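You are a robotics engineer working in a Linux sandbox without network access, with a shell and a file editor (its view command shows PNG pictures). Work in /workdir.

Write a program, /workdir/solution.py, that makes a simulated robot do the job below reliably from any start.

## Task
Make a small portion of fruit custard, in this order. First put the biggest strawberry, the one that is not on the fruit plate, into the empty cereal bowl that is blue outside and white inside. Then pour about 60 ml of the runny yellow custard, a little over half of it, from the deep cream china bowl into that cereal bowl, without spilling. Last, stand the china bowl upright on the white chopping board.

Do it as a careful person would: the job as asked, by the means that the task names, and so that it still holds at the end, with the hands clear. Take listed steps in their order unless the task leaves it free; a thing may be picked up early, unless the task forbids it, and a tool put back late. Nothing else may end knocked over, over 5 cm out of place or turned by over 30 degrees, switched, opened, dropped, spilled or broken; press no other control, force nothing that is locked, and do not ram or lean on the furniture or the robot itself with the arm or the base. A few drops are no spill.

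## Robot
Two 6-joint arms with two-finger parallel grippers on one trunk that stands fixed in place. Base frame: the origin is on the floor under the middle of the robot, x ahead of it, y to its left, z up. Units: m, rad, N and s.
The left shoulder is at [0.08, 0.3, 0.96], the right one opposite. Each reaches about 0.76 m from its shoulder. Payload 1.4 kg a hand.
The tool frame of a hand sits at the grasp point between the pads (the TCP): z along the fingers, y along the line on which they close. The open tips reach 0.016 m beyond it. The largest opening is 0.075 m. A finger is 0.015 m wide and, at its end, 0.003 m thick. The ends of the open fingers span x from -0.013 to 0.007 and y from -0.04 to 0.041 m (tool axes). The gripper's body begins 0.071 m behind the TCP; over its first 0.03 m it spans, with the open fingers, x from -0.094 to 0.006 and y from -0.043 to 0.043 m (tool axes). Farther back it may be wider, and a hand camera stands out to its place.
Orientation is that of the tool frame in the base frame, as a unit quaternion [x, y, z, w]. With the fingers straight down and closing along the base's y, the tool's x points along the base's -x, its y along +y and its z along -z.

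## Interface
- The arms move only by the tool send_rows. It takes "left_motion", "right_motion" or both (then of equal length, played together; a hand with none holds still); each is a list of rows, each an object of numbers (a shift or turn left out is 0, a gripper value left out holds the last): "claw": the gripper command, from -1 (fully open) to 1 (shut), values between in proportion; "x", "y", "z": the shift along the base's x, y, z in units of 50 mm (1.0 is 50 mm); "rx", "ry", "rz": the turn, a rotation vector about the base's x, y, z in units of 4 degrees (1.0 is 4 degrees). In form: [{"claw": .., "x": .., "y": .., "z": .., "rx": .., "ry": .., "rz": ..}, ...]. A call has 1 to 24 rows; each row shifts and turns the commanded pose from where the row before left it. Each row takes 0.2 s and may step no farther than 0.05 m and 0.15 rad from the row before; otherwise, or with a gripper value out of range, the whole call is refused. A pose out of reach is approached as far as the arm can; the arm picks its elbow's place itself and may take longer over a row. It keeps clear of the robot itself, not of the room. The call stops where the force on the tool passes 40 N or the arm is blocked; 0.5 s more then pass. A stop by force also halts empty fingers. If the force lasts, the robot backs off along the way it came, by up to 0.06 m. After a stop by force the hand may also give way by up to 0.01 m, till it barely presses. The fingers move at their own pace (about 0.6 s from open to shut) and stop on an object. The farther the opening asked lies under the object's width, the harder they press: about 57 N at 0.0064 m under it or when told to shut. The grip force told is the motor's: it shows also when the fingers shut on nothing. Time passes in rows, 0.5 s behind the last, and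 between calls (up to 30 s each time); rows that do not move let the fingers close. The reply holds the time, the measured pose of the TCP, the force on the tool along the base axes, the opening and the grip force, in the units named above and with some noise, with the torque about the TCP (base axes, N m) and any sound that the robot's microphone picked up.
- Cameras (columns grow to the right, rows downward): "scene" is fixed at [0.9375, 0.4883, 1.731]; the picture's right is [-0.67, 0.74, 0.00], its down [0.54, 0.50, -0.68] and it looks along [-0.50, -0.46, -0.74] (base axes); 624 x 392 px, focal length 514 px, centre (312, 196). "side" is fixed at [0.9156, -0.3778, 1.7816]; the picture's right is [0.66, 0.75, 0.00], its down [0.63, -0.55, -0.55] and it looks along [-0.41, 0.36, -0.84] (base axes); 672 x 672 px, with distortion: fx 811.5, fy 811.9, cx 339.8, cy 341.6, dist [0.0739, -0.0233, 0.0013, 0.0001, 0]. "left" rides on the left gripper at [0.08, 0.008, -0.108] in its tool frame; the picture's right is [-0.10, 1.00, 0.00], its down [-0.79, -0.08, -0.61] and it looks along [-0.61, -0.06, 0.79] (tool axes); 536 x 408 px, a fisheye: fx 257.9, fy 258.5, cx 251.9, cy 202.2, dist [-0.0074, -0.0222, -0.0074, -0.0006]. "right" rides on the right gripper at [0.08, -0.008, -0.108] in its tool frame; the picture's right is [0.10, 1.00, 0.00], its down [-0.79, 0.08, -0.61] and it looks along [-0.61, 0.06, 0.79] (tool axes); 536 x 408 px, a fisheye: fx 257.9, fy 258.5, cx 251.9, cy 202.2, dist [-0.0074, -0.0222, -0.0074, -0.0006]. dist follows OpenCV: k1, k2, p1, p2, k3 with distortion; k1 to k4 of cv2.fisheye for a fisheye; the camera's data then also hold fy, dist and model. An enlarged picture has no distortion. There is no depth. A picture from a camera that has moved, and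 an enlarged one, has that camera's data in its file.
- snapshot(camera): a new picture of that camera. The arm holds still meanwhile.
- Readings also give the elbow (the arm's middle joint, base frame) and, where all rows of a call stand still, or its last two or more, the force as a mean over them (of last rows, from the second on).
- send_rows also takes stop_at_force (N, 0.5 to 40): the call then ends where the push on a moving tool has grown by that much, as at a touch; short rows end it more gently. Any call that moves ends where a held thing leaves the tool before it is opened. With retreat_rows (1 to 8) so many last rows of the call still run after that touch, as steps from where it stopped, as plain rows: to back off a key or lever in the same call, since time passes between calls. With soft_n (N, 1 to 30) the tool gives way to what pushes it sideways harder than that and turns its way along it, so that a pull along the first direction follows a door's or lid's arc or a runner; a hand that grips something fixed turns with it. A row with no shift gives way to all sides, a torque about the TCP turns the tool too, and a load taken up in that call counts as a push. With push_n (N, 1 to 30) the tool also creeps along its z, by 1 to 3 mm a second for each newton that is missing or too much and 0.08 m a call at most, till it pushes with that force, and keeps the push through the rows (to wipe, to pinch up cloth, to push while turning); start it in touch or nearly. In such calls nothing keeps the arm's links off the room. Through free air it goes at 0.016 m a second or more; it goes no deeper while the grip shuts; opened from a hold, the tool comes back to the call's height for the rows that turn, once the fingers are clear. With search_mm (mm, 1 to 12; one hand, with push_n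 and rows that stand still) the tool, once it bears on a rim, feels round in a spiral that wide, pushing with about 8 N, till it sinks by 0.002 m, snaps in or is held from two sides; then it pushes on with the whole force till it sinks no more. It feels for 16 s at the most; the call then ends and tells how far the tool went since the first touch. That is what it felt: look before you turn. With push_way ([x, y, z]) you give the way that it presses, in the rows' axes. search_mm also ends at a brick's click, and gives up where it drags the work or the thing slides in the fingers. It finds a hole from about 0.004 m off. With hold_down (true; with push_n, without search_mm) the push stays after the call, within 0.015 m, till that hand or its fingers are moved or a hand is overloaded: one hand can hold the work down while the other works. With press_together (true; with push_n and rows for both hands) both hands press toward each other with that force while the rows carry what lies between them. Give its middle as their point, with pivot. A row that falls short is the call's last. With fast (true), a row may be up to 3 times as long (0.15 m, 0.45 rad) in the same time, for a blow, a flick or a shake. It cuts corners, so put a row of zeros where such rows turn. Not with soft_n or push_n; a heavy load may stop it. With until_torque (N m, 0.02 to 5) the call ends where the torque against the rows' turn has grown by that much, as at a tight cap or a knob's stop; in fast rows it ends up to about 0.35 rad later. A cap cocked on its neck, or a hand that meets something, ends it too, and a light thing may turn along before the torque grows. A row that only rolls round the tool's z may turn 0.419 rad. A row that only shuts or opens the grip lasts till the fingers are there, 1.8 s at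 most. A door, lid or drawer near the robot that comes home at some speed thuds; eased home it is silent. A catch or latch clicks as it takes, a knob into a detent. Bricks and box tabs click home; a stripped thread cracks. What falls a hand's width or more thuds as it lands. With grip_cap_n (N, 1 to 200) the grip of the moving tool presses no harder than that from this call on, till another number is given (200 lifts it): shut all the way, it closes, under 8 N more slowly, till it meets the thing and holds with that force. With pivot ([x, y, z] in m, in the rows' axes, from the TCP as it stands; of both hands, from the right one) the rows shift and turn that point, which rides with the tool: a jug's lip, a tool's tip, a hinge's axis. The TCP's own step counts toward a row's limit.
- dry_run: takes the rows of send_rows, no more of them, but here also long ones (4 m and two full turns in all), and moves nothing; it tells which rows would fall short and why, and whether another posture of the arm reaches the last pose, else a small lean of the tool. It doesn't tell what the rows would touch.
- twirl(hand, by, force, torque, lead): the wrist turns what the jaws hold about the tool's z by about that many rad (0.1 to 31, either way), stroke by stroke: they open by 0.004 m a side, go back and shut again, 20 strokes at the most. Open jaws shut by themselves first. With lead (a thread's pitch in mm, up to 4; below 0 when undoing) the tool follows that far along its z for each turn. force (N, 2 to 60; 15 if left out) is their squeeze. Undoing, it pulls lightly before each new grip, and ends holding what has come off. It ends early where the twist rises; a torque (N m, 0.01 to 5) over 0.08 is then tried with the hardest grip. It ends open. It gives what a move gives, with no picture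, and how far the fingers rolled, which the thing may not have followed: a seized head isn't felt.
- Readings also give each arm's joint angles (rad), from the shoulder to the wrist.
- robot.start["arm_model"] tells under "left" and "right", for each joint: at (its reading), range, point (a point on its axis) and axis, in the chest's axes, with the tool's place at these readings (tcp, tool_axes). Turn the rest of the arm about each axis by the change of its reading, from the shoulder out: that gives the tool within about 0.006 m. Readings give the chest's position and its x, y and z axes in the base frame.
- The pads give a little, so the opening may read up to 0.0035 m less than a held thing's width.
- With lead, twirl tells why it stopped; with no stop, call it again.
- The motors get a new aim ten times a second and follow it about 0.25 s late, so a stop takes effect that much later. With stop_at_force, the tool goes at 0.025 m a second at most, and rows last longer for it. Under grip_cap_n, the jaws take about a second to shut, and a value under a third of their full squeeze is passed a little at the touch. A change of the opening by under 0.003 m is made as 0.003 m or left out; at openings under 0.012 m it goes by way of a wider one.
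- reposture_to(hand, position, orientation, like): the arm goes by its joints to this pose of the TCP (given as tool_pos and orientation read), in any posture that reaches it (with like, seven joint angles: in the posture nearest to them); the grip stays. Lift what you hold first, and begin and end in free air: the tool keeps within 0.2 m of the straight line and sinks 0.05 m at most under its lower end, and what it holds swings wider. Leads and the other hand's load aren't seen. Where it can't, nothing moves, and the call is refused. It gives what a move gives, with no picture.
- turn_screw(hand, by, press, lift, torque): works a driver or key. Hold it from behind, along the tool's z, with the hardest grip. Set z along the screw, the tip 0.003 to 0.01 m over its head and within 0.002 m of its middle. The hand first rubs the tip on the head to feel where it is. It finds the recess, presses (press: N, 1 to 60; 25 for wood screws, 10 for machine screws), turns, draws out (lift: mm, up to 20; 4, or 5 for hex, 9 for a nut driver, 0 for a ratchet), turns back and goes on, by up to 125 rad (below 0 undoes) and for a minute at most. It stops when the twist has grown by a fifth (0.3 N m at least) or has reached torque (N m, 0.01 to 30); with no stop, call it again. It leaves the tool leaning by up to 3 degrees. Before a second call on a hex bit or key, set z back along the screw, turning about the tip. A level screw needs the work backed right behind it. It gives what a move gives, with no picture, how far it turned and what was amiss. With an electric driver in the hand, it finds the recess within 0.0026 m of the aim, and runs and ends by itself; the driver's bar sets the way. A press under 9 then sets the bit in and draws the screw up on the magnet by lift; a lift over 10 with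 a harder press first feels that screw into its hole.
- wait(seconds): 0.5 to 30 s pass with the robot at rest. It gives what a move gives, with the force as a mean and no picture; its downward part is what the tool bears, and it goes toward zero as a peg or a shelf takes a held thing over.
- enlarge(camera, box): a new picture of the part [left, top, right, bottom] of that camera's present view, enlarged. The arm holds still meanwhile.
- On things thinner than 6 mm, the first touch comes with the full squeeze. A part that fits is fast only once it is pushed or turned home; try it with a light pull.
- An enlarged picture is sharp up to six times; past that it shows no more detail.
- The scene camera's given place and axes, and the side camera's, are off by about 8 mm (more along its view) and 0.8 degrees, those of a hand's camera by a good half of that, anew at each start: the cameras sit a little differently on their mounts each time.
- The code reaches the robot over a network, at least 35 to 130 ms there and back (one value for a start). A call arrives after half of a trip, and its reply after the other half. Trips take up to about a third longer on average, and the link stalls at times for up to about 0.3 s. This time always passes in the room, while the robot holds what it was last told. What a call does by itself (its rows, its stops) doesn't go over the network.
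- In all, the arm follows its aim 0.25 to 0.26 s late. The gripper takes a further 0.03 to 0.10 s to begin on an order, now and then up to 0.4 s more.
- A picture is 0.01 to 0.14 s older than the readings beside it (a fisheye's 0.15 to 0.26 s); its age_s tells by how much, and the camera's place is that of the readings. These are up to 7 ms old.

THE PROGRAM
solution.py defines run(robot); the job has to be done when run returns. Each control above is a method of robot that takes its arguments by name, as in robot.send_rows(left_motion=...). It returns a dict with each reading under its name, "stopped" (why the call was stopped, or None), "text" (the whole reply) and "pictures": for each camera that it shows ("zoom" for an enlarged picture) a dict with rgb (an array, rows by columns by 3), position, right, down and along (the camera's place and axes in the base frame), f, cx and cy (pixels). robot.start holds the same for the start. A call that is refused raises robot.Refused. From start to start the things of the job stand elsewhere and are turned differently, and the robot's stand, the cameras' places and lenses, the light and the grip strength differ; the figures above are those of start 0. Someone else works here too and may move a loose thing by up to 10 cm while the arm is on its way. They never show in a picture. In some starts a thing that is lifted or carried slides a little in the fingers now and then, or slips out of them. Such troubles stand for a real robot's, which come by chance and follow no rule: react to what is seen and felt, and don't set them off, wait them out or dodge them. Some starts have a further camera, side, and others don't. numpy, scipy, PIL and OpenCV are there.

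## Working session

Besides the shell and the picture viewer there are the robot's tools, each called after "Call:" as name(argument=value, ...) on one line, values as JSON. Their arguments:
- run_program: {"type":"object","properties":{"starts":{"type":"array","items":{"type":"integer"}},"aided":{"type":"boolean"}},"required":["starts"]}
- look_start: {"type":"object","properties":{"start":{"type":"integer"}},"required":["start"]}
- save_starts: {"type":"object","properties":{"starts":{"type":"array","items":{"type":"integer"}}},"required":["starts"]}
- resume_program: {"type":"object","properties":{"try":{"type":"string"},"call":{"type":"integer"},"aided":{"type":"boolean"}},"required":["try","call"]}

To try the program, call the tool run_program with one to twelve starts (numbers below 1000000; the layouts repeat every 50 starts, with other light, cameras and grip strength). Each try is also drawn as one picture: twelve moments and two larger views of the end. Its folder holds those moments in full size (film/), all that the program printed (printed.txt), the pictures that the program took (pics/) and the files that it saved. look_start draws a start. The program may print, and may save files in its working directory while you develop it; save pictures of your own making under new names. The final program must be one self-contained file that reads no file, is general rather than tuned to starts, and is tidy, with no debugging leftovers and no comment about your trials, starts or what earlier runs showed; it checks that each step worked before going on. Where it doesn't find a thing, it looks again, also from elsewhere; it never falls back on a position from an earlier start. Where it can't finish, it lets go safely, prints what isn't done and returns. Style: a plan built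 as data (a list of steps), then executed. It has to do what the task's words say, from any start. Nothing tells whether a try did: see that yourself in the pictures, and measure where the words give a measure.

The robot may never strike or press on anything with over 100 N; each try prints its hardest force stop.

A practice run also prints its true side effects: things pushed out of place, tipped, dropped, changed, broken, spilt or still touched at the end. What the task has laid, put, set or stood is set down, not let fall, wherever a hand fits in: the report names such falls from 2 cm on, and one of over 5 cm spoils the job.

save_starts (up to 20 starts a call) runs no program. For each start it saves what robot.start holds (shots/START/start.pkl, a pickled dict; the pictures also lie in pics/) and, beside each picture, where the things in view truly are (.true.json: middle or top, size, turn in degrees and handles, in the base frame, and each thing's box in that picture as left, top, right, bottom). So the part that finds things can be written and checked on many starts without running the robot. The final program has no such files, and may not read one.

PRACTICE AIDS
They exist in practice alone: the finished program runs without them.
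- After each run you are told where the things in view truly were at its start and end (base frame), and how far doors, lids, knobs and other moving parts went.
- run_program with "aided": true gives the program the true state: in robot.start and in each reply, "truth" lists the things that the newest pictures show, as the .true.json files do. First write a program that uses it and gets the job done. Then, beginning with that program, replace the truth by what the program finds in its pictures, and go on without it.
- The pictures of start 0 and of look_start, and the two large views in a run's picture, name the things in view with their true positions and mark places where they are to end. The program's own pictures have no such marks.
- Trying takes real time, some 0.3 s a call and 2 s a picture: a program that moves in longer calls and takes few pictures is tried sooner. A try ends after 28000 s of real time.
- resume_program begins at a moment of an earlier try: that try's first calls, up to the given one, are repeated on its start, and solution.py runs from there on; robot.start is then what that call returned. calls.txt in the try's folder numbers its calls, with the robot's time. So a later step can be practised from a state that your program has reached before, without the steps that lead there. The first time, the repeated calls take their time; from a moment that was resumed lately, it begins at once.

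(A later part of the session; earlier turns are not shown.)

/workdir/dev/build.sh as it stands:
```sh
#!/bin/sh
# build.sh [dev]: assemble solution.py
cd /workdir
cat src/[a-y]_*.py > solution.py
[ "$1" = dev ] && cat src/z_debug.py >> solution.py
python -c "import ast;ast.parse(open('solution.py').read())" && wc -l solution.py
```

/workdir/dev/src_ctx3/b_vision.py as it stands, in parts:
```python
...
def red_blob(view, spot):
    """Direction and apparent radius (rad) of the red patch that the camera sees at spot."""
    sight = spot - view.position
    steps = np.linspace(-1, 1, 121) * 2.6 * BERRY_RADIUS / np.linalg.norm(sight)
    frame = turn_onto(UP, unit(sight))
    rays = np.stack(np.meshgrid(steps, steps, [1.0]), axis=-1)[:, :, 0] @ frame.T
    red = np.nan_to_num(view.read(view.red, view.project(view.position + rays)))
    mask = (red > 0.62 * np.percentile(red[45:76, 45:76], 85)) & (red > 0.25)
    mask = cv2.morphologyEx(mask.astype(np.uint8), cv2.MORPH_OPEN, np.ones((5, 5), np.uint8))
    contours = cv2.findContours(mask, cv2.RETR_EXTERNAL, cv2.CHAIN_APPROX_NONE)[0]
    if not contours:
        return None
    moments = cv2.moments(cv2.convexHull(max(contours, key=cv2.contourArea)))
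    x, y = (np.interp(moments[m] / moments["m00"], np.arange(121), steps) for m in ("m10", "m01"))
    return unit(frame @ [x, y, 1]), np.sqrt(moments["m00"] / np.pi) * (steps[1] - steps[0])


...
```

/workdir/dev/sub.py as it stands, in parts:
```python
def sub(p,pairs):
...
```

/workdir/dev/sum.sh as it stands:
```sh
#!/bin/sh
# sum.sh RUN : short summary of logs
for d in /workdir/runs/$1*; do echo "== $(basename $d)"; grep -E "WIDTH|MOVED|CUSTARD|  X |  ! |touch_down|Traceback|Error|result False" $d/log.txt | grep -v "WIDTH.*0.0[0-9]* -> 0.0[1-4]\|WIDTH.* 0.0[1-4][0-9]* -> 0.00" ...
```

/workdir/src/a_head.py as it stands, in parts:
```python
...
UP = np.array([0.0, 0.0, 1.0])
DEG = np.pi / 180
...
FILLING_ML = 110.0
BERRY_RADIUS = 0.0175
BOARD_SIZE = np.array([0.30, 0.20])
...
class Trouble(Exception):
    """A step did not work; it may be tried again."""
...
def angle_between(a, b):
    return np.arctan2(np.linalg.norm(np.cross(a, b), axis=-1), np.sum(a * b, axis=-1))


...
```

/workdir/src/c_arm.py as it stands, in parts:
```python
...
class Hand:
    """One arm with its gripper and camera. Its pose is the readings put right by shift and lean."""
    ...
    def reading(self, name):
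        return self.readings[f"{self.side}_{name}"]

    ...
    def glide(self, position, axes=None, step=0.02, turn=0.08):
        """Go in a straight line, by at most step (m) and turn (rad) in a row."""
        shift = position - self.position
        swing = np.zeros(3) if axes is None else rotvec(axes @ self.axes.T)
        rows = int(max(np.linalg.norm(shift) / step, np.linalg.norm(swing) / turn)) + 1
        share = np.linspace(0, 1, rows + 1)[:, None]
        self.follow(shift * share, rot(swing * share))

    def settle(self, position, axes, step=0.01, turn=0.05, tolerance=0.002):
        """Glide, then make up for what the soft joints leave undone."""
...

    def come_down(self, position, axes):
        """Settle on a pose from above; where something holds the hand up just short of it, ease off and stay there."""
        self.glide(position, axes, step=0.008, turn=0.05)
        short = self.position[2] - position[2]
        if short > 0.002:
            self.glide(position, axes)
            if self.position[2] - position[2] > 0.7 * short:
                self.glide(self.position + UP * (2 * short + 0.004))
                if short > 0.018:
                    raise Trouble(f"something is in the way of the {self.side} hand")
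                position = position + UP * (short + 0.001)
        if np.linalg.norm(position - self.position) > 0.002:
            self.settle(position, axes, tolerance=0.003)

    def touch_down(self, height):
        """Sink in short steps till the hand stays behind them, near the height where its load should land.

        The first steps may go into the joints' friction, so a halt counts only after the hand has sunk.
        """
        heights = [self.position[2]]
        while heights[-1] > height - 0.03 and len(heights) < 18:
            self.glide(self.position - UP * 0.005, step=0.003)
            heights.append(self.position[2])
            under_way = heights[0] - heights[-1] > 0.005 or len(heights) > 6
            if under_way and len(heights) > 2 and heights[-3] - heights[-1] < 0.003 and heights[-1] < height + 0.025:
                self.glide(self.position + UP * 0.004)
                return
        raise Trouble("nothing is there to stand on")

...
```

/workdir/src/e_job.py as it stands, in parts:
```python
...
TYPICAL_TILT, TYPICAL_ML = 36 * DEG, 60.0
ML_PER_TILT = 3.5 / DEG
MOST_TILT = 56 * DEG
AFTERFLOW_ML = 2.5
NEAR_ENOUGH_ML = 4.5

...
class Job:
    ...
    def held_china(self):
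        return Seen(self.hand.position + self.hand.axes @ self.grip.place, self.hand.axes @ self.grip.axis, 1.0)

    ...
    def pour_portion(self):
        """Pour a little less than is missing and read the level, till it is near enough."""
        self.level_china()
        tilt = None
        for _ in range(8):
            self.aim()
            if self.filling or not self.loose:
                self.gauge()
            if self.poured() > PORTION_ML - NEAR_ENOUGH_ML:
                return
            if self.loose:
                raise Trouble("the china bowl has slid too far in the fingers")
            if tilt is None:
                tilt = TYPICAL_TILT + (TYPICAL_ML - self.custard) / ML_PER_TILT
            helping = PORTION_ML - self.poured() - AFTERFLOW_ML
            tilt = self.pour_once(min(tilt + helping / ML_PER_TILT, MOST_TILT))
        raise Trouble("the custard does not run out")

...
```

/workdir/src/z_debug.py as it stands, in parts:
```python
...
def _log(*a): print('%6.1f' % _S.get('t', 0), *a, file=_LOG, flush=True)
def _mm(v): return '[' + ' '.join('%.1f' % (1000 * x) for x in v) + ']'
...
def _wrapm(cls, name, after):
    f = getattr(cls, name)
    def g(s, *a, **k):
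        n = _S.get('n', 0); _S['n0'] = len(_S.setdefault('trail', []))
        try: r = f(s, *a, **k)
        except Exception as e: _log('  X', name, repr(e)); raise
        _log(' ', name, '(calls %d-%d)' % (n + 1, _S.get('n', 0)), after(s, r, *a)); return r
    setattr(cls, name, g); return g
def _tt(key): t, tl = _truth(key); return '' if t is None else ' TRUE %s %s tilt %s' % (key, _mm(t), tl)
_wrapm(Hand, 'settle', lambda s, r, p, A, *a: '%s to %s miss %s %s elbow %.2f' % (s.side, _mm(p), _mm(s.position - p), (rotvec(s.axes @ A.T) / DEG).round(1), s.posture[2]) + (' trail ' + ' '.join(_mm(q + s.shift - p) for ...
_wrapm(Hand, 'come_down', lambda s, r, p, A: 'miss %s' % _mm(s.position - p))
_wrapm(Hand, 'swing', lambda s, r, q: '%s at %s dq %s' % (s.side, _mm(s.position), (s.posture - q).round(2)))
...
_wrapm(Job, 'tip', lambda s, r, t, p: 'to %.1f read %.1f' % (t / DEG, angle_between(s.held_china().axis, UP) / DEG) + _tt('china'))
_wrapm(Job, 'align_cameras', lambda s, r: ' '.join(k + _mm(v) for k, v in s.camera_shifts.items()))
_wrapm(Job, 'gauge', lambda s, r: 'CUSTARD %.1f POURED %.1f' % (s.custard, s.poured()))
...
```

```bash
cd /workdir/dev; cat > e5.py <<'EOF'
from sub import sub
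sub('/workdir/src/a_head.py', [("BERRY_RADIUS = 0.0175", "BERRY_RADIUS = 0.018")])
sub('/workdir/src/b_vision.py', [
(("    mask = (red > 0.62 * np.percentile", "    x, y = (np.interp(moments[m]"),
'''    redness = red / max(np.percentile(red[45:76, 45:76], 85), 0.45)
    core, fringe = (cv2.morphologyEx((redness > least).astype(np.uint8), cv2.MORPH_OPEN, np.ones((size, size)))
                    for least, size in ((0.62, 5), (0.52, 2)))
    contours = cv2.findContours(core, cv2.RETR_EXTERNAL, cv2.CHAIN_APPROX_NONE)[0]
    if not contours:
        return None
    # The fringe brings in the thin red edge that the leaves cut off from the core.
    middle, radius = cv2.minEnclosingCircle(max(contours, key=cv2.contourArea))
    points = cv2.findNonZero(fringe)
    moments = cv2.moments(cv2.convexHull(points[np.linalg.norm(points[:, 0] - middle, axis=1) < 1.15 * radius]))
''')])
sub('/workdir/src/c_arm.py', [
(("    def come_down(self", "    def touch_down("),
'''    def come_down(self, position, axes):
        """Settle on a pose from above; where something holds the hand up just short of it, ease off and stay there."""
        self.glide(position, axes, step=0.008, turn=0.05)
        in_vain = 0.0
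        while (short := self.position[2] - position[2]) > 0.003 and in_vain < 0.015:
            self.glide(position, axes)
            in_vain = in_vain + short if self.position[2] - position[2] > short - 0.001 else 0.0
        if short > 0.003:
            self.glide(self.position + UP * in_vain)
            if short > 0.018:
                raise Trouble(f"something is in the way of the {self.side} hand")
            position = position + UP * short
        if np.linalg.norm(position - self.position) > 0.003:
            self.settle(position, axes, tolerance=0.003)

''')])
sub('/workdir/src/e_job.py', [
("AFTERFLOW_ML = 2.5\n", "AFTERFLOW_ML = 3.0\nFIRST_DOUBT_ML = 3.5\n"),
("tilt = TYPICAL_TILT + (TYPICAL_ML - self.custard) / ML_PER_TILT", "tilt = TYPICAL_TILT + (TYPICAL_ML - self.custard - FIRST_DOUBT_ML) / ML_PER_TILT"),
])
sub('/workdir/src/z_debug.py', [
("_wrapm(Job, 'align_cameras'", """_wait = Hand.wait
def _wt(s, t):
    _wait(s, t); j = _S['job']
    if t == 0.7: _log('   hold read %.1f want %.1f w %.4f' % (angle_between(j.held_china().axis, UP) / DEG, j.tilt / DEG, s.reading('width')), _tt('china'))
Hand.wait = _wt
_wrapm(Job, 'align_cameras'"""),
("_wrapm(Hand, 'come_down', lambda s, r, p, A: 'miss %s' % _mm(s.position - p))", "_wrapm(Hand, 'come_down', lambda s, r, p, A: 'miss %s' % _mm(s.position - p) + (' HELD UP' if s.position[2] - p[2] > 0.004 else ''))"),
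])
EOF
python e5.py; cat sub.py; sed -i 's/touch_down|Traceback/touch_down|HELD UP|Traceback/' sum.sh; grep -n "def red_blob" -A22 ../src/b_vision.py; cat t6.py | head -40
```

```text
def sub(p,pairs):
    s=open(p).read()
    for a,b in pairs:
        if isinstance(a,tuple):
            i=s.index(a[0]); j=s.index(a[1],i) if a[1] else len(s); s=s[:i]+b+s[j:]
        else:
            assert s.count(a)==1,(a,s.count(a)); s=s.replace(a,b)
    open(p,'w').write(s)
244:def red_blob(view, spot):
245-    """Direction and apparent radius (rad) of the red patch that the camera sees at spot."""
246-    sight = spot - view.position
247-    steps = np.linspace(-1, 1, 121) * 2.6 * BERRY_RADIUS / np.linalg.norm(sight)
248-    frame = turn_onto(UP, unit(sight))
249-    rays = np.stack(np.meshgrid(steps, steps, [1.0]), axis=-1)[:, :, 0] @ frame.T
250-    red = np.nan_to_num(view.read(view.red, view.project(view.position + rays)))
251-    redness = red / max(np.percentile(red[45:76, 45:76], 85), 0.45)
252-    core, fringe = (cv2.morphologyEx((redness > least).astype(np.uint8), cv2.MORPH_OPEN, np.ones((size, size)))
253-                    for least, size in ((0.62, 5), (0.52, 2)))
254-    contours = cv2.findContours(core, cv2.RETR_EXTERNAL, cv2.CHAIN_APPROX_NONE)[0]
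255-    if not contours:
256-        return None
257-    # The fringe brings in the thin red edge that the leaves cut off from the core.
258-    middle, radius = cv2.minEnclosingCircle(max(contours, key=cv2.contourArea))
259-    points = cv2.findNonZero(fringe)
260-    moments = cv2.moments(cv2.convexHull(points[np.linalg.norm(points[:, 0] - middle, axis=1) < 1.15 * radius]))
261-    x, y = (np.interp(moments[m] / moments["m00"], np.arange(121), steps) for m in ("m10", "m01"))
262-    return unit(frame @ [x, y, 1]), np.sqrt(moments["m00"] / np.pi) * (steps[1] - steps[0])
263-
264-
265-def find_berry(view, near=None):
266-    """The strawberry that lies by itself on the counter; its distance follows from its height and size."""
from rec import *
from kin import load,STARTS
from multiprocessing import Pool
K={'berry':('big strawberry',S.find_berry,S.BERRY_Z),'cereal':('cereal bowl',S.find_cereal,S.CEREAL_Z),'china':('deep china bowl',S.find_china,S.CHINA_Z),'board':('chopping board',S.find_board,S.BOARD_Z)}
def one(s):
    d,T=load(s); out=[]
    for cam in ('scene','side'):
        if cam not in d['pictures']: continue
        v=S.View(d['pictures'][cam])
        for k in sys.argv[1:] or K:
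            n,f,z=K[k]; o=f(v); e=1 if o is None else S.flat_distance(S.on_level(v,o.place,z),T[n]['centre'])
            out.append((s,cam,k,e,o and o.support))
    return out
R=sum(Pool(2).map(one,STARTS),[])
for k in sys.argv[1:] or K:
    e=np.array([r[3] for r in R if r[2]==k]); print(k,len(e),'median %.3f'%np.median(e),'minsup %.2f'%min(r[4] for r in R if r[2]==k and r[4]),[(r[0],r[1],round(float(r[3]),3)) for r in R if r[2]==k and r[3]>0.035])
```

```bash
cd /workdir/dev; python - <<'EOF'
from sub import sub
sub('/workdir/src/b_vision.py', [
(("    core, fringe = (", "    contours = cv2.findContours(core"),
"    core = cv2.morphologyEx((redness > 0.62).astype(np.uint8), cv2.MORPH_OPEN, np.ones((5, 5), np.uint8))\n"),
(("    # The fringe brings", "    x, y = (np.interp(moments[m]"),
'''    # The outline also takes in the thin red edge that the leaves cut off from the core.
    middle, radius = cv2.minEnclosingCircle(max(contours, key=cv2.contourArea))
    points = cv2.findNonZero((redness > 0.54).astype(np.uint8))
    moments = cv2.moments(cv2.convexHull(points[np.linalg.norm(points[:, 0] - middle, axis=1) < 1.15 * radius]))
''')])
EOF
python t6.py berry; python t30.py 021 017 | awk '{printf "%s %s %s | ", $1,$2,$10}'; sh build.sh dev
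```

```text
berry 78 median 0.011 minsup 1.00 []
/017_start10 007_right 1.6 | /017_start10 010_right 2.4 | /017_start10 013_right 4.8 | /017_start11 039_right -6.3 | /017_start11 042_right -6.8 | /017_start12 007_right -5.6 | /017_start12 011_right -3.8 | /017_start13 008_right 12.7 | /017_start13 011_right 13.2 | /017_start14 007_right -12.9 | /017_start14 011_right -16.4 | s/017_start6 007_right -2.2 | s/017_start6 010_right 4.6 | s/017_start8 007_right -6.0 | s/017_start8 010_right -1.8 | s/017_start9 007_right 4.7 | s/017_start9 010_right -2.4 | /021_start15 027_right 2.7 | /021_start15 030_right 5.8 | /021_start16 007_right -4.1 | /021_start16 010_right -1.5 | /021_start17 007_right -6.1 | /021_start17 010_right -0.3 | /021_start18 007_right -2.1 | /021_start18 009_right 4.2 | /021_start18 033_right 2.0 | /021_start18 035_right 2.0 | /021_start19 007_right 5.4 | /021_start19 010_right 4.3 | /021_start20 008_right -18.5 | /021_start20 011_right -8.0 | /021_start20 014_right -8.7 | /021_start21 007_right 3.2 | /021_start21 010_right 0.8 | /021_start22 007_right -6.2 | /021_start22 010_right -2.9 | 1531 solution.py
```

Call:
run_program(starts=[123,224,325,427,528,629,730,831], aided=true)

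```text
start 123: the program ran to its end; ended at 179 s after 136 calls; force stops 0; side effects: none; picture: runs/022_start123/film.png
truly, at the start (base frame, m): big strawberry middle [0.452, -0.039, 0.918], turned 153.0 degrees; cereal bowl middle [0.634, -0.006, 0.934], turned 157.0 degrees; deep china bowl middle [0.512, -0.345, 0.926], turned -57.0 degrees; chopping board top [0.536, 0.292, 0.912], turned -98.0 degrees; chopping board middle [0.536, 0.292, 0.906], turned -98.0 degrees; top counter drawer middle [0.632, -0.25, 0.771], slid to 0.0 (shut 0.0, open 0.475); spoon middle [0.682, -0.315, 0.909], turned 85.0 degrees; kitchen scale tare button middle [0.708, 0.289, 0.919], slid to -0.0 (shut 0.0, open 0.002); baking cupboard door middle [0.434, 0.363, 0.506], turned to 0.0 degrees (shut 0.0, open 108.0); second counter drawer middle [0.632, -0.25, 0.629], slid to 0.0 (shut 0.0, open 0.475)
truly, at the end (base frame, m): big strawberry middle [0.657, 0.004, 0.927], turned 143.0 degrees; cereal bowl middle [0.635, -0.004, 0.934], turned 157.0 degrees; deep china bowl middle [0.504, 0.219, 0.938], turned 0.0 degrees; chopping board top [0.536, 0.292, 0.912], turned -98.0 degrees; chopping board middle [0.536, 0.292, 0.906], turned -98.0 degrees; spoon middle [0.682, -0.315, 0.909], turned 85.0 degrees; kitchen scale tare button middle [0.708, 0.289, 0.919], slid to -0.0 (shut 0.0, open 0.002); top counter drawer middle [0.632, -0.25, 0.771], slid to 0.0 (shut 0.0, open 0.475)
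truly, parts that move: top counter drawer slides from 0 (shut) to 475 (open) mm: 0 at the start, 0 to 0 on the way, 0 at the end; kitchen scale tare button slides from 0 (shut) to 2 (open) mm: -0 at the start, -0 to -0 on the way, -0 at the end; baking cupboard door turns from 0 (shut) to 108 (open) degrees: 0 at the start, 0 to 0 on the way, 0 at the end; second counter drawer slides from 0 (shut) to 475 (open) mm: 0 at the start, 0 to 0 on the way, 0 at the end
Done, with about 59 ml of custard poured.

start 224: the program ran to its end; ended at 80 s after 64 calls; force stops 0; side effects: none; picture: runs/022_start224/film.png
truly, at the start (base frame, m): big strawberry middle [0.442, -0.148, 0.918], turned -83.0 degrees; cereal bowl middle [0.574, -0.057, 0.934], turned -22.0 degrees; deep china bowl middle [0.504, -0.251, 0.926], turned -86.0 degrees; chopping board top [0.499, 0.29, 0.912], turned -112.0 degrees; chopping board middle [0.499, 0.29, 0.906], turned -112.0 degrees; top counter drawer middle [0.632, -0.25, 0.771], slid to 0.0 (shut 0.0, open 0.475); spoon middle [0.682, -0.315, 0.909], turned 85.0 degrees; kitchen scale tare button middle [0.708, 0.289, 0.919], slid to -0.0 (shut 0.0, open 0.002); baking cupboard door middle [0.434, 0.363, 0.506], turned to 0.0 degrees (shut 0.0, open 108.0); second counter drawer middle [0.632, -0.25, 0.629], slid to 0.0 (shut 0.0, open 0.475)
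truly, at the end (base frame, m): big strawberry middle [0.59, -0.046, 0.926], turned -19.0 degrees; cereal bowl middle [0.574, -0.057, 0.934], turned -23.0 degrees; deep china bowl middle [0.504, -0.251, 0.926], turned -86.0 degrees; chopping board top [0.499, 0.29, 0.912], turned -112.0 degrees; chopping board middle [0.499, 0.29, 0.906], turned -112.0 degrees; spoon middle [0.682, -0.315, 0.909], turned 85.0 degrees; top counter drawer middle [0.632, -0.25, 0.771], slid to 0.0 (shut 0.0, open 0.475); kitchen scale tare button middle [0.708, 0.289, 0.919], slid to -0.0 (shut 0.0, open 0.002)
truly, parts that move: top counter drawer slides from 0 (shut) to 475 (open) mm: 0 at the start, 0 to 0 on the way, 0 at the end; kitchen scale tare button slides from 0 (shut) to 2 (open) mm: -0 at the start, -0 to -0 on the way, -0 at the end; baking cupboard door turns from 0 (shut) to 108 (open) degrees: 0 at the start, 0 to 0 on the way, 0 at the end; second counter drawer slides from 0 (shut) to 475 (open) mm: 0 at the start, 0 to 0 on the way, 0 at the end
Trouble while trying to pour 60 ml of custard into the cereal bowl: the right hand cannot reach the bowl's rim.
Trouble while trying to pour 60 ml of custard into the cereal bowl: the right hand cannot reach the bowl's rim.
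Trouble while trying to pour 60 ml of custard into the cereal bowl: the right hand cannot reach the bowl's rim.
Trouble while trying to pour 60 ml of custard into the cereal bowl: the right hand cannot reach the bowl's rim.
Trouble while trying to pour 60 ml of custard into the cereal bowl: the right hand cannot reach the bowl's rim.
Trouble while trying to pour 60 ml of custard into the cereal bowl: the right hand cannot reach the bowl's rim.
Trouble while trying to pour 60 ml of custard into the cereal bowl: the right hand cannot reach the bowl's rim.
Not done: pour 60 ml of custard into the cereal bowl.
Not done: stand the china bowl on the chopping board.

start 325: the program ran to its end; ended at 385 s after 288 calls; force stops 0; side effects: slurry bowl broken; spilled 57 ml or g; slurry bowl was dropped, not set down; something was spilt; picture: runs/022_start325/film.png
truly, at the start (base frame, m): big strawberry middle [0.58, -0.135, 0.918], turned 0.0 degrees; cereal bowl middle [0.689, 0.024, 0.934], turned -95.0 degrees; deep china bowl middle [0.436, -0.203, 0.926], turned 83.0 degrees; chopping board top [0.492, 0.361, 0.912], turned -106.0 degrees; chopping board middle [0.492, 0.361, 0.906], turned -106.0 degrees; top counter drawer middle [0.632, -0.2, 0.771], slid to 0.0 (shut 0.0, open 0.475); kitchen scale tare button middle [0.708, 0.339, 0.919], slid to -0.0 (shut 0.0, open 0.002); baking cupboard door middle [0.434, 0.413, 0.506], turned to 0.0 degrees (shut 0.0, open 108.0); spoon middle [0.682, -0.265, 0.909], turned 85.0 degrees
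truly, at the end (base frame, m): big strawberry middle [0.659, -0.011, 0.927], turned -36.0 degrees; cereal bowl middle [0.655, 0.015, 0.934], turned -97.0 degrees; deep china bowl middle [7.965, -7.093, -59.979], turned 72.0 degrees; chopping board top [0.492, 0.361, 0.912], turned -106.0 degrees; chopping board middle [0.492, 0.361, 0.906], turned -106.0 degrees; kitchen scale tare button middle [0.708, 0.339, 0.919], slid to -0.0 (shut 0.0, open 0.002)
truly, parts that move: top counter drawer slides from 0 (shut) to 475 (open) mm: 0 at the start, 0 to 0 on the way, 0 at the end; kitchen scale tare button slides from 0 (shut) to 2 (open) mm: -0 at the start, -0 to -0 on the way, -0 at the end; baking cupboard door turns from 0 (shut) to 108 (open) degrees: 0 at the start, 0 to 0 on the way, 0 at the end; second counter drawer slides from 0 (shut) to 475 (open) mm: 0 at the start, 0 to 0 on the way, 0 at the end; hob heat dial turns from 210 (shut) to 0 (open) degrees: 210 at the start, 210 to 210 on the way, 210 at the end
Trouble while trying to put the strawberry into the cereal bowl: the right arm was stopped: stopped in row 11 (right hand): the held thing left the tool; the commanded pose is now the measured one.
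Trouble while trying to pour 60 ml of custard into the cereal bowl: the right arm was stopped: stopped in row 6 (right hand): the held thing left the tool; the commanded pose is now the measured one.
Trouble while trying to pour 60 ml of custard into the cereal bowl: the right arm was stopped: stopped in row 6 (right hand): the held thing left the tool; the commanded pose is now the measured one.
Trouble while trying to pour 60 ml of custard into the cereal bowl: the china bowl has slid too far in the fingers.
Trouble while trying to pour 60 ml of custard into the cereal bowl: the right arm was stopped: stopped in row 9 (right hand): the held thing left the tool; the commanded pose is now the measured one.
Trouble while trying to pour 60 ml of custard into the cereal bowl: the right hand cannot reach the bowl's rim.
Trouble while trying to pour 60 ml of custard into the cereal bowl: the right hand cannot reach the bowl's rim.
Trouble while trying to pour 60 ml of custard into the cereal bowl: the right hand cannot reach the bowl's rim.
Not done: pour 60 ml of custard into the cereal bowl.
Not done: stand the china bowl on the chopping board.

start 427: the program ran to its end; ended at 197 s after 150 calls; force stops 0; side effects: none; picture: runs/022_start427/film.png
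truly, at the start (base frame, m): big strawberry middle [0.432, -0.017, 0.918], turned -2.0 degrees; cereal bowl middle [0.592, -0.095, 0.934], turned -90.0 degrees; deep china bowl middle [0.523, -0.273, 0.926], turned 168.0 degrees; chopping board top [0.483, 0.206, 0.912], turned 99.0 degrees; chopping board middle [0.483, 0.206, 0.906], turned 99.0 degrees; top counter drawer middle [0.632, -0.25, 0.771], slid to 0.0 (shut 0.0, open 0.475); spoon middle [0.682, -0.315, 0.909], turned 85.0 degrees; kitchen scale tare button middle [0.708, 0.289, 0.919], slid to -0.0 (shut 0.0, open 0.002); baking cupboard door middle [0.434, 0.363, 0.506], turned to 0.0 degrees (shut 0.0, open 108.0); second counter drawer middle [0.632, -0.25, 0.629], slid to 0.0 (shut 0.0, open 0.475)
truly, at the end (base frame, m): big strawberry middle [0.606, -0.088, 0.926], turned -18.0 degrees; cereal bowl middle [0.592, -0.095, 0.934], turned -90.0 degrees; deep china bowl middle [0.516, 0.15, 0.938], turned -155.0 degrees; chopping board top [0.483, 0.206, 0.912], turned 99.0 degrees; chopping board middle [0.483, 0.206, 0.906], turned 99.0 degrees; spoon middle [0.682, -0.315, 0.909], turned 85.0 degrees; top counter drawer middle [0.632, -0.25, 0.771], slid to 0.0 (shut 0.0, open 0.475); kitchen scale tare button middle [0.708, 0.289, 0.919], slid to -0.0 (shut 0.0, open 0.002)
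truly, parts that move: top counter drawer slides from 0 (shut) to 475 (open) mm: 0 at the start, 0 to 0 on the way, 0 at the end; kitchen scale tare button slides from 0 (shut) to 2 (open) mm: -0 at the start, -0 to -0 on the way, -0 at the end; baking cupboard door turns from 0 (shut) to 108 (open) degrees: 0 at the start, 0 to 0 on the way, 0 at the end; second counter drawer slides from 0 (shut) to 475 (open) mm: 0 at the start, 0 to 0 on the way, 0 at the end
Done, with about 58 ml of custard poured.

start 528: the program ran to its end; ended at 168 s after 130 calls; force stops 0; side effects: none; picture: runs/022_start528/film.png
truly, at the start (base frame, m): big strawberry middle [0.413, -0.118, 0.918], turned -97.0 degrees; cereal bowl middle [0.613, -0.042, 0.934], turned 1.0 degrees; deep china bowl middle [0.446, -0.291, 0.926], turned -85.0 degrees; chopping board top [0.501, 0.277, 0.912], turned -106.0 degrees; chopping board middle [0.501, 0.277, 0.906], turned -106.0 degrees; top counter drawer middle [0.632, -0.25, 0.771], slid to 0.0 (shut 0.0, open 0.475); baking cupboard door middle [0.434, 0.363, 0.506], turned to 0.0 degrees (shut 0.0, open 108.0); spoon middle [0.682, -0.315, 0.909], turned 85.0 degrees; kitchen scale tare button middle [0.708, 0.289, 0.919], slid to -0.0 (shut 0.0, open 0.002); second counter drawer middle [0.632, -0.25, 0.629], slid to 0.0 (shut 0.0, open 0.475)
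truly, at the end (base frame, m): big strawberry middle [0.606, -0.041, 0.925], turned -84.0 degrees; cereal bowl middle [0.613, -0.042, 0.934], turned 1.0 degrees; deep china bowl middle [0.473, 0.227, 0.938], turned -34.0 degrees; chopping board top [0.501, 0.277, 0.912], turned -106.0 degrees; chopping board middle [0.501, 0.277, 0.906], turned -106.0 degrees
truly, parts that move: top counter drawer slides from 0 (shut) to 475 (open) mm: 0 at the start, 0 to 0 on the way, 0 at the end; baking cupboard door turns from 0 (shut) to 108 (open) degrees: 0 at the start, 0 to 0 on the way, 0 at the end; kitchen scale tare button slides from 0 (shut) to 2 (open) mm: -0 at the start, -0 to -0 on the way, -0 at the end; second counter drawer slides from 0 (shut) to 475 (open) mm: 0 at the start, 0 to 0 on the way, 0 at the end
Done, with about 60 ml of custard poured.

start 629: the program ran to its end; ended at 197 s after 154 calls; force stops 0; side effects: none; picture: runs/022_start629/film.png
truly, at the start (base frame, m): big strawberry middle [0.395, -0.104, 0.918], turned -110.0 degrees; cereal bowl middle [0.516, -0.039, 0.934], turned -89.0 degrees; deep china bowl middle [0.419, -0.219, 0.926], turned 116.0 degrees; chopping board top [0.455, 0.225, 0.912], turned -105.0 degrees; chopping board middle [0.455, 0.225, 0.906], turned -105.0 degrees; top counter drawer middle [0.582, -0.2, 0.771], slid to 0.0 (shut 0.0, open 0.475); kitchen scale tare button middle [0.658, 0.339, 0.919], slid to -0.0 (shut 0.0, open 0.002); spoon middle [0.632, -0.265, 0.909], turned 85.0 degrees; baking cupboard door middle [0.384, 0.413, 0.506], turned to 0.0 degrees (shut 0.0, open 108.0); second counter drawer middle [0.582, -0.2, 0.629], slid to 0.0 (shut 0.0, open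 0.475); whisk middle [0.675, -0.53, 0.927], turned 86.0 degrees; kitchen scale middle [0.74, 0.4, 0.909], turned -86.0 degrees
truly, at the end (base frame, m): big strawberry middle [0.531, -0.029, 0.926], turned -173.0 degrees; cereal bowl middle [0.516, -0.039, 0.934], turned -89.0 degrees; deep china bowl middle [0.453, 0.169, 0.938], turned 155.0 degrees; chopping board top [0.455, 0.225, 0.912], turned -105.0 degrees; chopping board middle [0.455, 0.225, 0.906], turned -105.0 degrees; kitchen scale tare button middle [0.658, 0.339, 0.919], slid to -0.0 (shut 0.0, open 0.002); spoon middle [0.632, -0.265, 0.909], turned 85.0 degrees
truly, parts that move: top counter drawer slides from 0 (shut) to 475 (open) mm: 0 at the start, 0 to 0 on the way, 0 at the end; kitchen scale tare button slides from 0 (shut) to 2 (open) mm: -0 at the start, -0 to -0 on the way, -0 at the end; baking cupboard door turns from 0 (shut) to 108 (open) degrees: 0 at the start, 0 to 0 on the way, 0 at the end; second counter drawer slides from 0 (shut) to 475 (open) mm: 0 at the start, 0 to 0 on the way, 0 at the end
Done, with about 59 ml of custard poured.

start 730: the program ran to its end; ended at 165 s after 119 calls; force stops 0; side effects: none; picture: runs/022_start730/film.png
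truly, at the start (base frame, m): big strawberry middle [0.434, -0.055, 0.918], turned -169.0 degrees; cereal bowl middle [0.586, -0.104, 0.934], turned 166.0 degrees; deep china bowl middle [0.556, -0.391, 0.926], turned 130.0 degrees; chopping board top [0.516, 0.156, 0.912], turned 91.0 degrees; chopping board middle [0.516, 0.156, 0.906], turned 91.0 degrees; top counter drawer middle [0.632, -0.3, 0.771], slid to 0.0 (shut 0.0, open 0.475); spoon middle [0.682, -0.365, 0.909], turned 85.0 degrees; baking cupboard door middle [0.434, 0.313, 0.506], turned to 0.0 degrees (shut 0.0, open 108.0); kitchen scale tare button middle [0.708, 0.239, 0.919], slid to -0.0 (shut 0.0, open 0.002); second counter drawer middle [0.632, -0.3, 0.629], slid to 0.0 (shut 0.0, open 0.475)
truly, at the end (base frame, m): big strawberry middle [0.599, -0.1, 0.926], turned 179.0 degrees; cereal bowl middle [0.586, -0.104, 0.934], turned 166.0 degrees; deep china bowl middle [0.535, 0.093, 0.938], turned -178.0 degrees; chopping board top [0.516, 0.156, 0.912], turned 91.0 degrees; chopping board middle [0.516, 0.156, 0.906], turned 91.0 degrees; spoon middle [0.682, -0.365, 0.909], turned 85.0 degrees; top counter drawer middle [0.632, -0.3, 0.771], slid to 0.0 (shut 0.0, open 0.475); kitchen scale tare button middle [0.708, 0.239, 0.919], slid to -0.0 (shut 0.0, open 0.002)
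truly, parts that move: top counter drawer slides from 0 (shut) to 475 (open) mm: 0 at the start, 0 to 0 on the way, 0 at the end; baking cupboard door turns from 0 (shut) to 108 (open) degrees: 0 at the start, 0 to 0 on the way, 0 at the end; kitchen scale tare button slides from 0 (shut) to 2 (open) mm: -0 at the start, -0 to -0 on the way, -0 at the end; second counter drawer slides from 0 (shut) to 475 (open) mm: 0 at the start, 0 to 0 on the way, 0 at the end
Done, with about 62 ml of custard poured.

start 831: the program ran to its end; ended at 363 s after 285 calls; force stops 0; side effects: cereal bowl was pushed out of place; picture: runs/022_start831/film.png
truly, at the start (base frame, m): big strawberry middle [0.413, -0.089, 0.918], turned 123.0 degrees; cereal bowl middle [0.537, -0.063, 0.934], turned -85.0 degrees; deep china bowl middle [0.454, -0.324, 0.926], turned 24.0 degrees; chopping board top [0.438, 0.228, 0.912], turned -78.0 degrees; top counter drawer middle [0.582, -0.25, 0.771], slid to 0.0 (shut 0.0, open 0.475); chopping board middle [0.438, 0.228, 0.906], turned -78.0 degrees; spoon middle [0.632, -0.315, 0.909], turned 85.0 degrees; second counter drawer middle [0.582, -0.25, 0.629], slid to 0.0 (shut 0.0, open 0.475); glass sugar bowl middle [0.72, -0.188, 0.926], turned -90.0 degrees
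truly, at the end (base frame, m): big strawberry middle [0.572, 0.09, 0.927], turned 135.0 degrees; cereal bowl middle [0.558, 0.076, 0.934], turned -78.0 degrees; deep china bowl middle [0.445, 0.185, 0.938], turned 84.0 degrees; chopping board top [0.436, 0.243, 0.912], turned -75.0 degrees; spoon middle [0.632, -0.315, 0.909], turned 85.0 degrees; top counter drawer middle [0.582, -0.25, 0.771], slid to 0.0 (shut 0.0, open 0.475)
truly, parts that move: top counter drawer slides from 0 (shut) to 475 (open) mm: 0 at the start, 0 to 0 on the way, 0 at the end; second counter drawer slides from 0 (shut) to 475 (open) mm: 0 at the start, 0 to 0 on the way, 0 at the end; kitchen scale tare button slides from 0 (shut) to 2 (open) mm: -0 at the start, -0 to -0 on the way, -0 at the end
Trouble while trying to pour 60 ml of custard into the cereal bowl: the right hand does not get to its place.
Trouble while trying to pour 60 ml of custard into the cereal bowl: the china bowl has slid too far in the fingers.
Done, with about 62 ml of custard poured.
```

```bash
cd /workdir/dev; sh sum.sh 022 150
```

```text
== 022_start123
 71.5 MOVED china [-8.0 0.0 -1.0] call 51 send_rows hand [0.477, -0.3804, 0.9315]
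 98.9 gauge CUSTARD 104.6 POURED 0.0
 135.8 gauge CUSTARD 45.4 POURED 59.1
 161.1 touch_down z-h 20 14 10 5 3 3 2 TRUE china [503.0 219.0 938.0] tilt 2
== 022_start224
 34.3 MOVED big straw [5.0 3.0 -6.0] call 23 send_rows hand [0.5811, -0.0474, 0.9458]
 74.8 STEP result False
== 022_start325
 17.4 MOVED cereal bowl [-3.0 3.0 3.0] call 14 send_rows hand [0.6791, -0.0427, 0.9648]
 19.9 MOVED cereal bowl [-26.0 -12.0 1.0] call 15 send_rows hand [0.6523, -0.0561, 0.964]
 21.1 MOVED cereal bowl [-7.0 -4.0 0.0] call 16 send_rows hand [0.6454, -0.0599, 0.9638]
 22.1 MOVED cereal bowl [2.0 4.0 -4.0] call 17 send_rows hand [0.6451, -0.0599, 0.9652]
 57.4 ! call 40 stopped in row 11 (right hand): the held thing left the tool; the commanded pose is now the measured one ['stopped in row 11 (right ha
 57.4 X come_down Trouble('the right arm was stopped: stopped in row 11 (right hand): the held thing left the tool; the commanded pose is now the meas
 58.5 WIDTH call 41 send_rows 0.0086 -> 0.0 [0.6534, 0.0208, 1.0281]
 58.5 ! call 41 None ['right hand out of reach, approached as far as the arm can: row 3 (row 3: the arm is stretched; short by 0.02 m and 0.0 rad)']
 89.5 MOVED china [-4.0 -1.0 -1.0] call 60 send_rows hand [0.4216, -0.2506, 0.9444]
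 92.2 MOVED china [1.0 -1.0 4.0] call 62 send_rows hand [0.4195, -0.2522, 0.9498]
 95.8 WIDTH call 64 send_rows 0.0068 -> 0.0 [0.4095, -0.252, 1.0315]
 95.8 ! call 64 stopped in row 6 (right hand): the held thing left the tool; the commanded pose is now the measured one ['stopped in row 6 (right hand
 95.8 X settle Trouble('the right arm was stopped: stopped in row 6 (right hand): the held thing left the tool; the commanded pose is now the measured
 112.2 MOVED china [-4.0 -1.0 0.0] call 78 send_rows hand [0.409, -0.2644, 0.9442]
 113.5 MOVED china [-5.0 -1.0 0.0] call 79 send_rows hand [0.4048, -0.2644, 0.945]
 114.9 MOVED china [3.0 -1.0 3.0] call 80 send_rows hand [0.408, -0.2653, 0.9486]
 116.2 WIDTH call 81 send_rows 0.0068 -> 0.0036 [0.4177, -0.264, 0.9696]
 118.6 WIDTH call 82 send_rows 0.0036 -> 0.0 [0.3937, -0.2653, 1.0216]
 118.6 ! call 82 stopped in row 6 (right hand): the held thing left the tool; the commanded pose is now the measured one ['stopped in row 6 (right han
 118.6 X settle Trouble('the right arm was stopped: stopped in row 6 (right hand): the held thing left the tool; the commanded pose is now the measure
 133.5 MOVED china [-4.0 0.0 1.0] call 95 send_rows hand [0.3894, -0.275, 0.9432]
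 134.9 MOVED china [-5.0 -1.0 -1.0] call 96 send_rows hand [0.3849, -0.2749, 0.9435]
 147.5 WIDTH call 103 send_rows 0.0068 -> 0.0065 [0.5902, -0.1375, 1.0328]
 152.6 WIDTH call 109 send_rows 0.0065 -> 0.0061 [0.657, -0.0939, 1.0383]
 158.9 gauge CUSTARD 108.5 POURED 0.0
 184.4 WIDTH call 134 send_rows 0.0061 -> 0.0058 [0.6578, -0.0978, 1.0274]
 191.3 gauge CUSTARD 56.3 POURED 52.2
 198.9 WIDTH call 149 send_rows 0.0058 -> 0.005 [0.6581, -0.0914, 1.0564]
 212.2 gauge CUSTARD 56.2 POURED 52.3
 228.6 MOVED china [3.0 1.0 -3.0] call 174 send_rows hand [0.3884, -0.2746, 0.9456]
 231.3 touch_down z-h 18 13 9 4 -1 -4 -4 -5 -4 TRUE china [411.0 -229.0 927.0] tilt 4
 251.3 MOVED china [-6.0 -1.0 0.0] call 193 send_rows hand [0.3937, -0.2771, 0.9433]
 258.2 WIDTH call 197 send_rows 0.0076 -> 0.0 [0.3615, -0.2785, 1.0468]
 258.2 ! call 197 stopped in row 9 (right hand): the held thing left the tool; the commanded pose is now the measured one ['heard: crash', 'stopped in
 258.2 X settle Trouble('the right arm was stopped: stopped in row 9 (right hand): the held thing left the tool; the commanded pose is now the measure
 381.8 STEP result False
== 022_start427
 35.3 MOVED big straw [3.0 3.0 -7.0] call 25 send_rows hand [0.5973, -0.0957, 0.9343]
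 71.3 MOVED china [-4.0 0.0 -1.0] call 51 send_rows hand [0.499, -0.32, 0.9392]
 76.5 WIDTH call 54 send_rows 0.0069 -> 0.0065 [0.4613, -0.3184, 1.0259]
 81.1 WIDTH call 57 send_rows 0.0065 -> 0.006 [0.6112, -0.2071, 1.0275]
 91.2 gauge CUSTARD 109.3 POURED 0.0
 124.8 gauge CUSTARD 57.7 POURED 51.6
 158.3 gauge CUSTARD 51.5 POURED 57.8
 181.9 touch_down z-h 20 20 14 7 2 -1 -1 -1 -1 TRUE china [515.0 149.0 938.0] tilt 2
== 022_start528
 34.6 MOVED big straw [-34.0 -11.0 -14.0] call 27 send_rows hand [0.6367, -0.034, 0.9379]
 35.4 MOVED big straw [-4.0 0.0 -2.0] call 28 send_rows hand [0.6377, -0.0335, 0.9525]
 71.2 MOVED china [-5.0 0.0 -1.0] call 52 send_rows hand [0.4185, -0.3326, 0.9288]
 94.2 gauge CUSTARD 103.7 POURED 0.0
 128.4 gauge CUSTARD 43.9 POURED 59.8
 152.2 touch_down z-h 18 17 13 6 3 1 1 1 TRUE china [471.0 226.0 939.0] tilt 2
== 022_start629
 23.5 MOVED big straw [-4.0 1.0 0.0] call 19 send_rows hand [0.3923, -0.1129, 0.9137]
 38.4 MOVED big straw [4.0 4.0 -8.0] call 29 send_rows hand [0.5319, -0.0394, 0.9267]
 72.8 MOVED china [-5.0 0.0 0.0] call 53 send_rows hand [0.4049, -0.2679, 0.9227]
 74.2 MOVED china [-4.0 -2.0 -1.0] call 54 send_rows hand [0.4013, -0.2697, 0.9239]
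 93.5 gauge CUSTARD 110.6 POURED 0.0
 124.9 gauge CUSTARD 65.8 POURED 44.8
 158.7 gauge CUSTARD 51.4 POURED 59.2
 181.8 touch_down z-h 17 19 15 11 5 1 -3 -4 -4 -4 TRUE china [453.0 168.0 939.0] tilt 3
== 022_start730
 31.6 MOVED big straw [6.0 2.0 -9.0] call 21 send_rows hand [0.5928, -0.0998, 0.9397]
 68.8 MOVED china [-5.0 1.0 0.0] call 46 send_rows hand [0.5249, -0.4314, 0.9386]
 90.7 gauge CUSTARD 105.1 POURED 0.0
 127.4 gauge CUSTARD 43.3 POURED 61.8
 151.2 touch_down z-h 19 19 17 10 5 1 0 -0 -0 TRUE china [534.0 93.0 938.0] tilt 2
== 022_start831
 7.2 MOVED cereal bowl [1.0 53.0 0.0] call 5 send_rows hand [0.4176, -0.0763, 1.0123]
 8.0 MOVED cereal bowl [1.0 21.0 0.0] call 6 send_rows hand [0.4196, -0.0763, 1.0091]
 39.6 MOVED big straw [1.0 4.0 -2.0] call 32 send_rows hand [0.5463, 0.0132, 0.9332]
 75.2 WIDTH call 57 send_rows 0.007 -> 0.0067 [0.4238, -0.3621, 0.9321]
 75.2 MOVED china [-5.0 0.0 -1.0] call 57 send_rows hand [0.4238, -0.3621, 0.9321]
 76.6 MOVED china [0.0 0.0 4.0] call 58 send_rows hand [0.4245, -0.3625, 0.9364]
 78.1 WIDTH call 59 send_rows 0.0067 -> 0.0084 [0.4375, -0.3641, 0.9568]
 80.1 WIDTH call 60 send_rows 0.0084 -> 0.0052 [0.4347, -0.3638, 0.9431]
 85.8 X settle Trouble('the right hand does not get to its place')
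 92.1 MOVED big straw [8.0 37.0 0.0] call 67 send_rows hand [0.5239, -0.1278, 0.9565]
 92.1 MOVED cereal bowl [7.0 38.0 0.0] call 67 send_rows hand [0.5239, -0.1278, 0.9565]
 93.3 MOVED big straw [6.0 23.0 0.0] call 68 send_rows hand [0.5406, -0.1043, 0.9634]
 93.3 MOVED cereal bowl [6.0 22.0 0.0] call 68 send_rows hand [0.5406, -0.1043, 0.9634]
 93.3 MOVED board [-2.0 12.0 0.0] call 68 send_rows hand [0.5406, -0.1043, 0.9634]
 95.1 MOVED cereal bowl [10.0 12.0 10.0] call 69 send_rows hand [0.5669, -0.0847, 0.9951]
 96.1 MOVED cereal bowl [-4.0 -7.0 -10.0] call 70 send_rows hand [0.5757, -0.0844, 1.0154]
 119.5 touch_down z-h 15 13 7 3 -2 -4 -4 -3 TRUE china [463.0 -322.0 926.0] tilt 1
 142.2 MOVED china [-6.0 1.0 0.0] call 107 send_rows hand [0.433, -0.3604, 0.9324]
 166.2 gauge CUSTARD 115.4 POURED 0.0
 179.1 WIDTH call 135 send_rows 0.007 -> 0.0067 [0.6177, -0.0033, 1.0533]
 194.6 gauge CUSTARD 85.5 POURED 29.9
 226.5 gauge CUSTARD 76.5 POURED 38.9
 233.0 WIDTH call 180 send_rows 0.0067 -> 0.0064 [0.6141, -0.012, 1.0297]
 240.0 WIDTH call 186 send_rows 0.0064 -> 0.0061 [0.5997, -0.03, 1.0185]
 240.9 WIDTH call 187 send_rows 0.0061 -> 0.0058 [0.5999, -0.0302, 1.0199]
 252.3 gauge CUSTARD 75.8 POURED 39.6
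 285.5 gauge CUSTARD 72.4 POURED 43.0
 322.6 gauge CUSTARD 53.2 POURED 62.2
 347.9 touch_down z-h 13 13 8 1 -1 -2 -2 TRUE china [446.0 185.0 938.0] tilt 1
```

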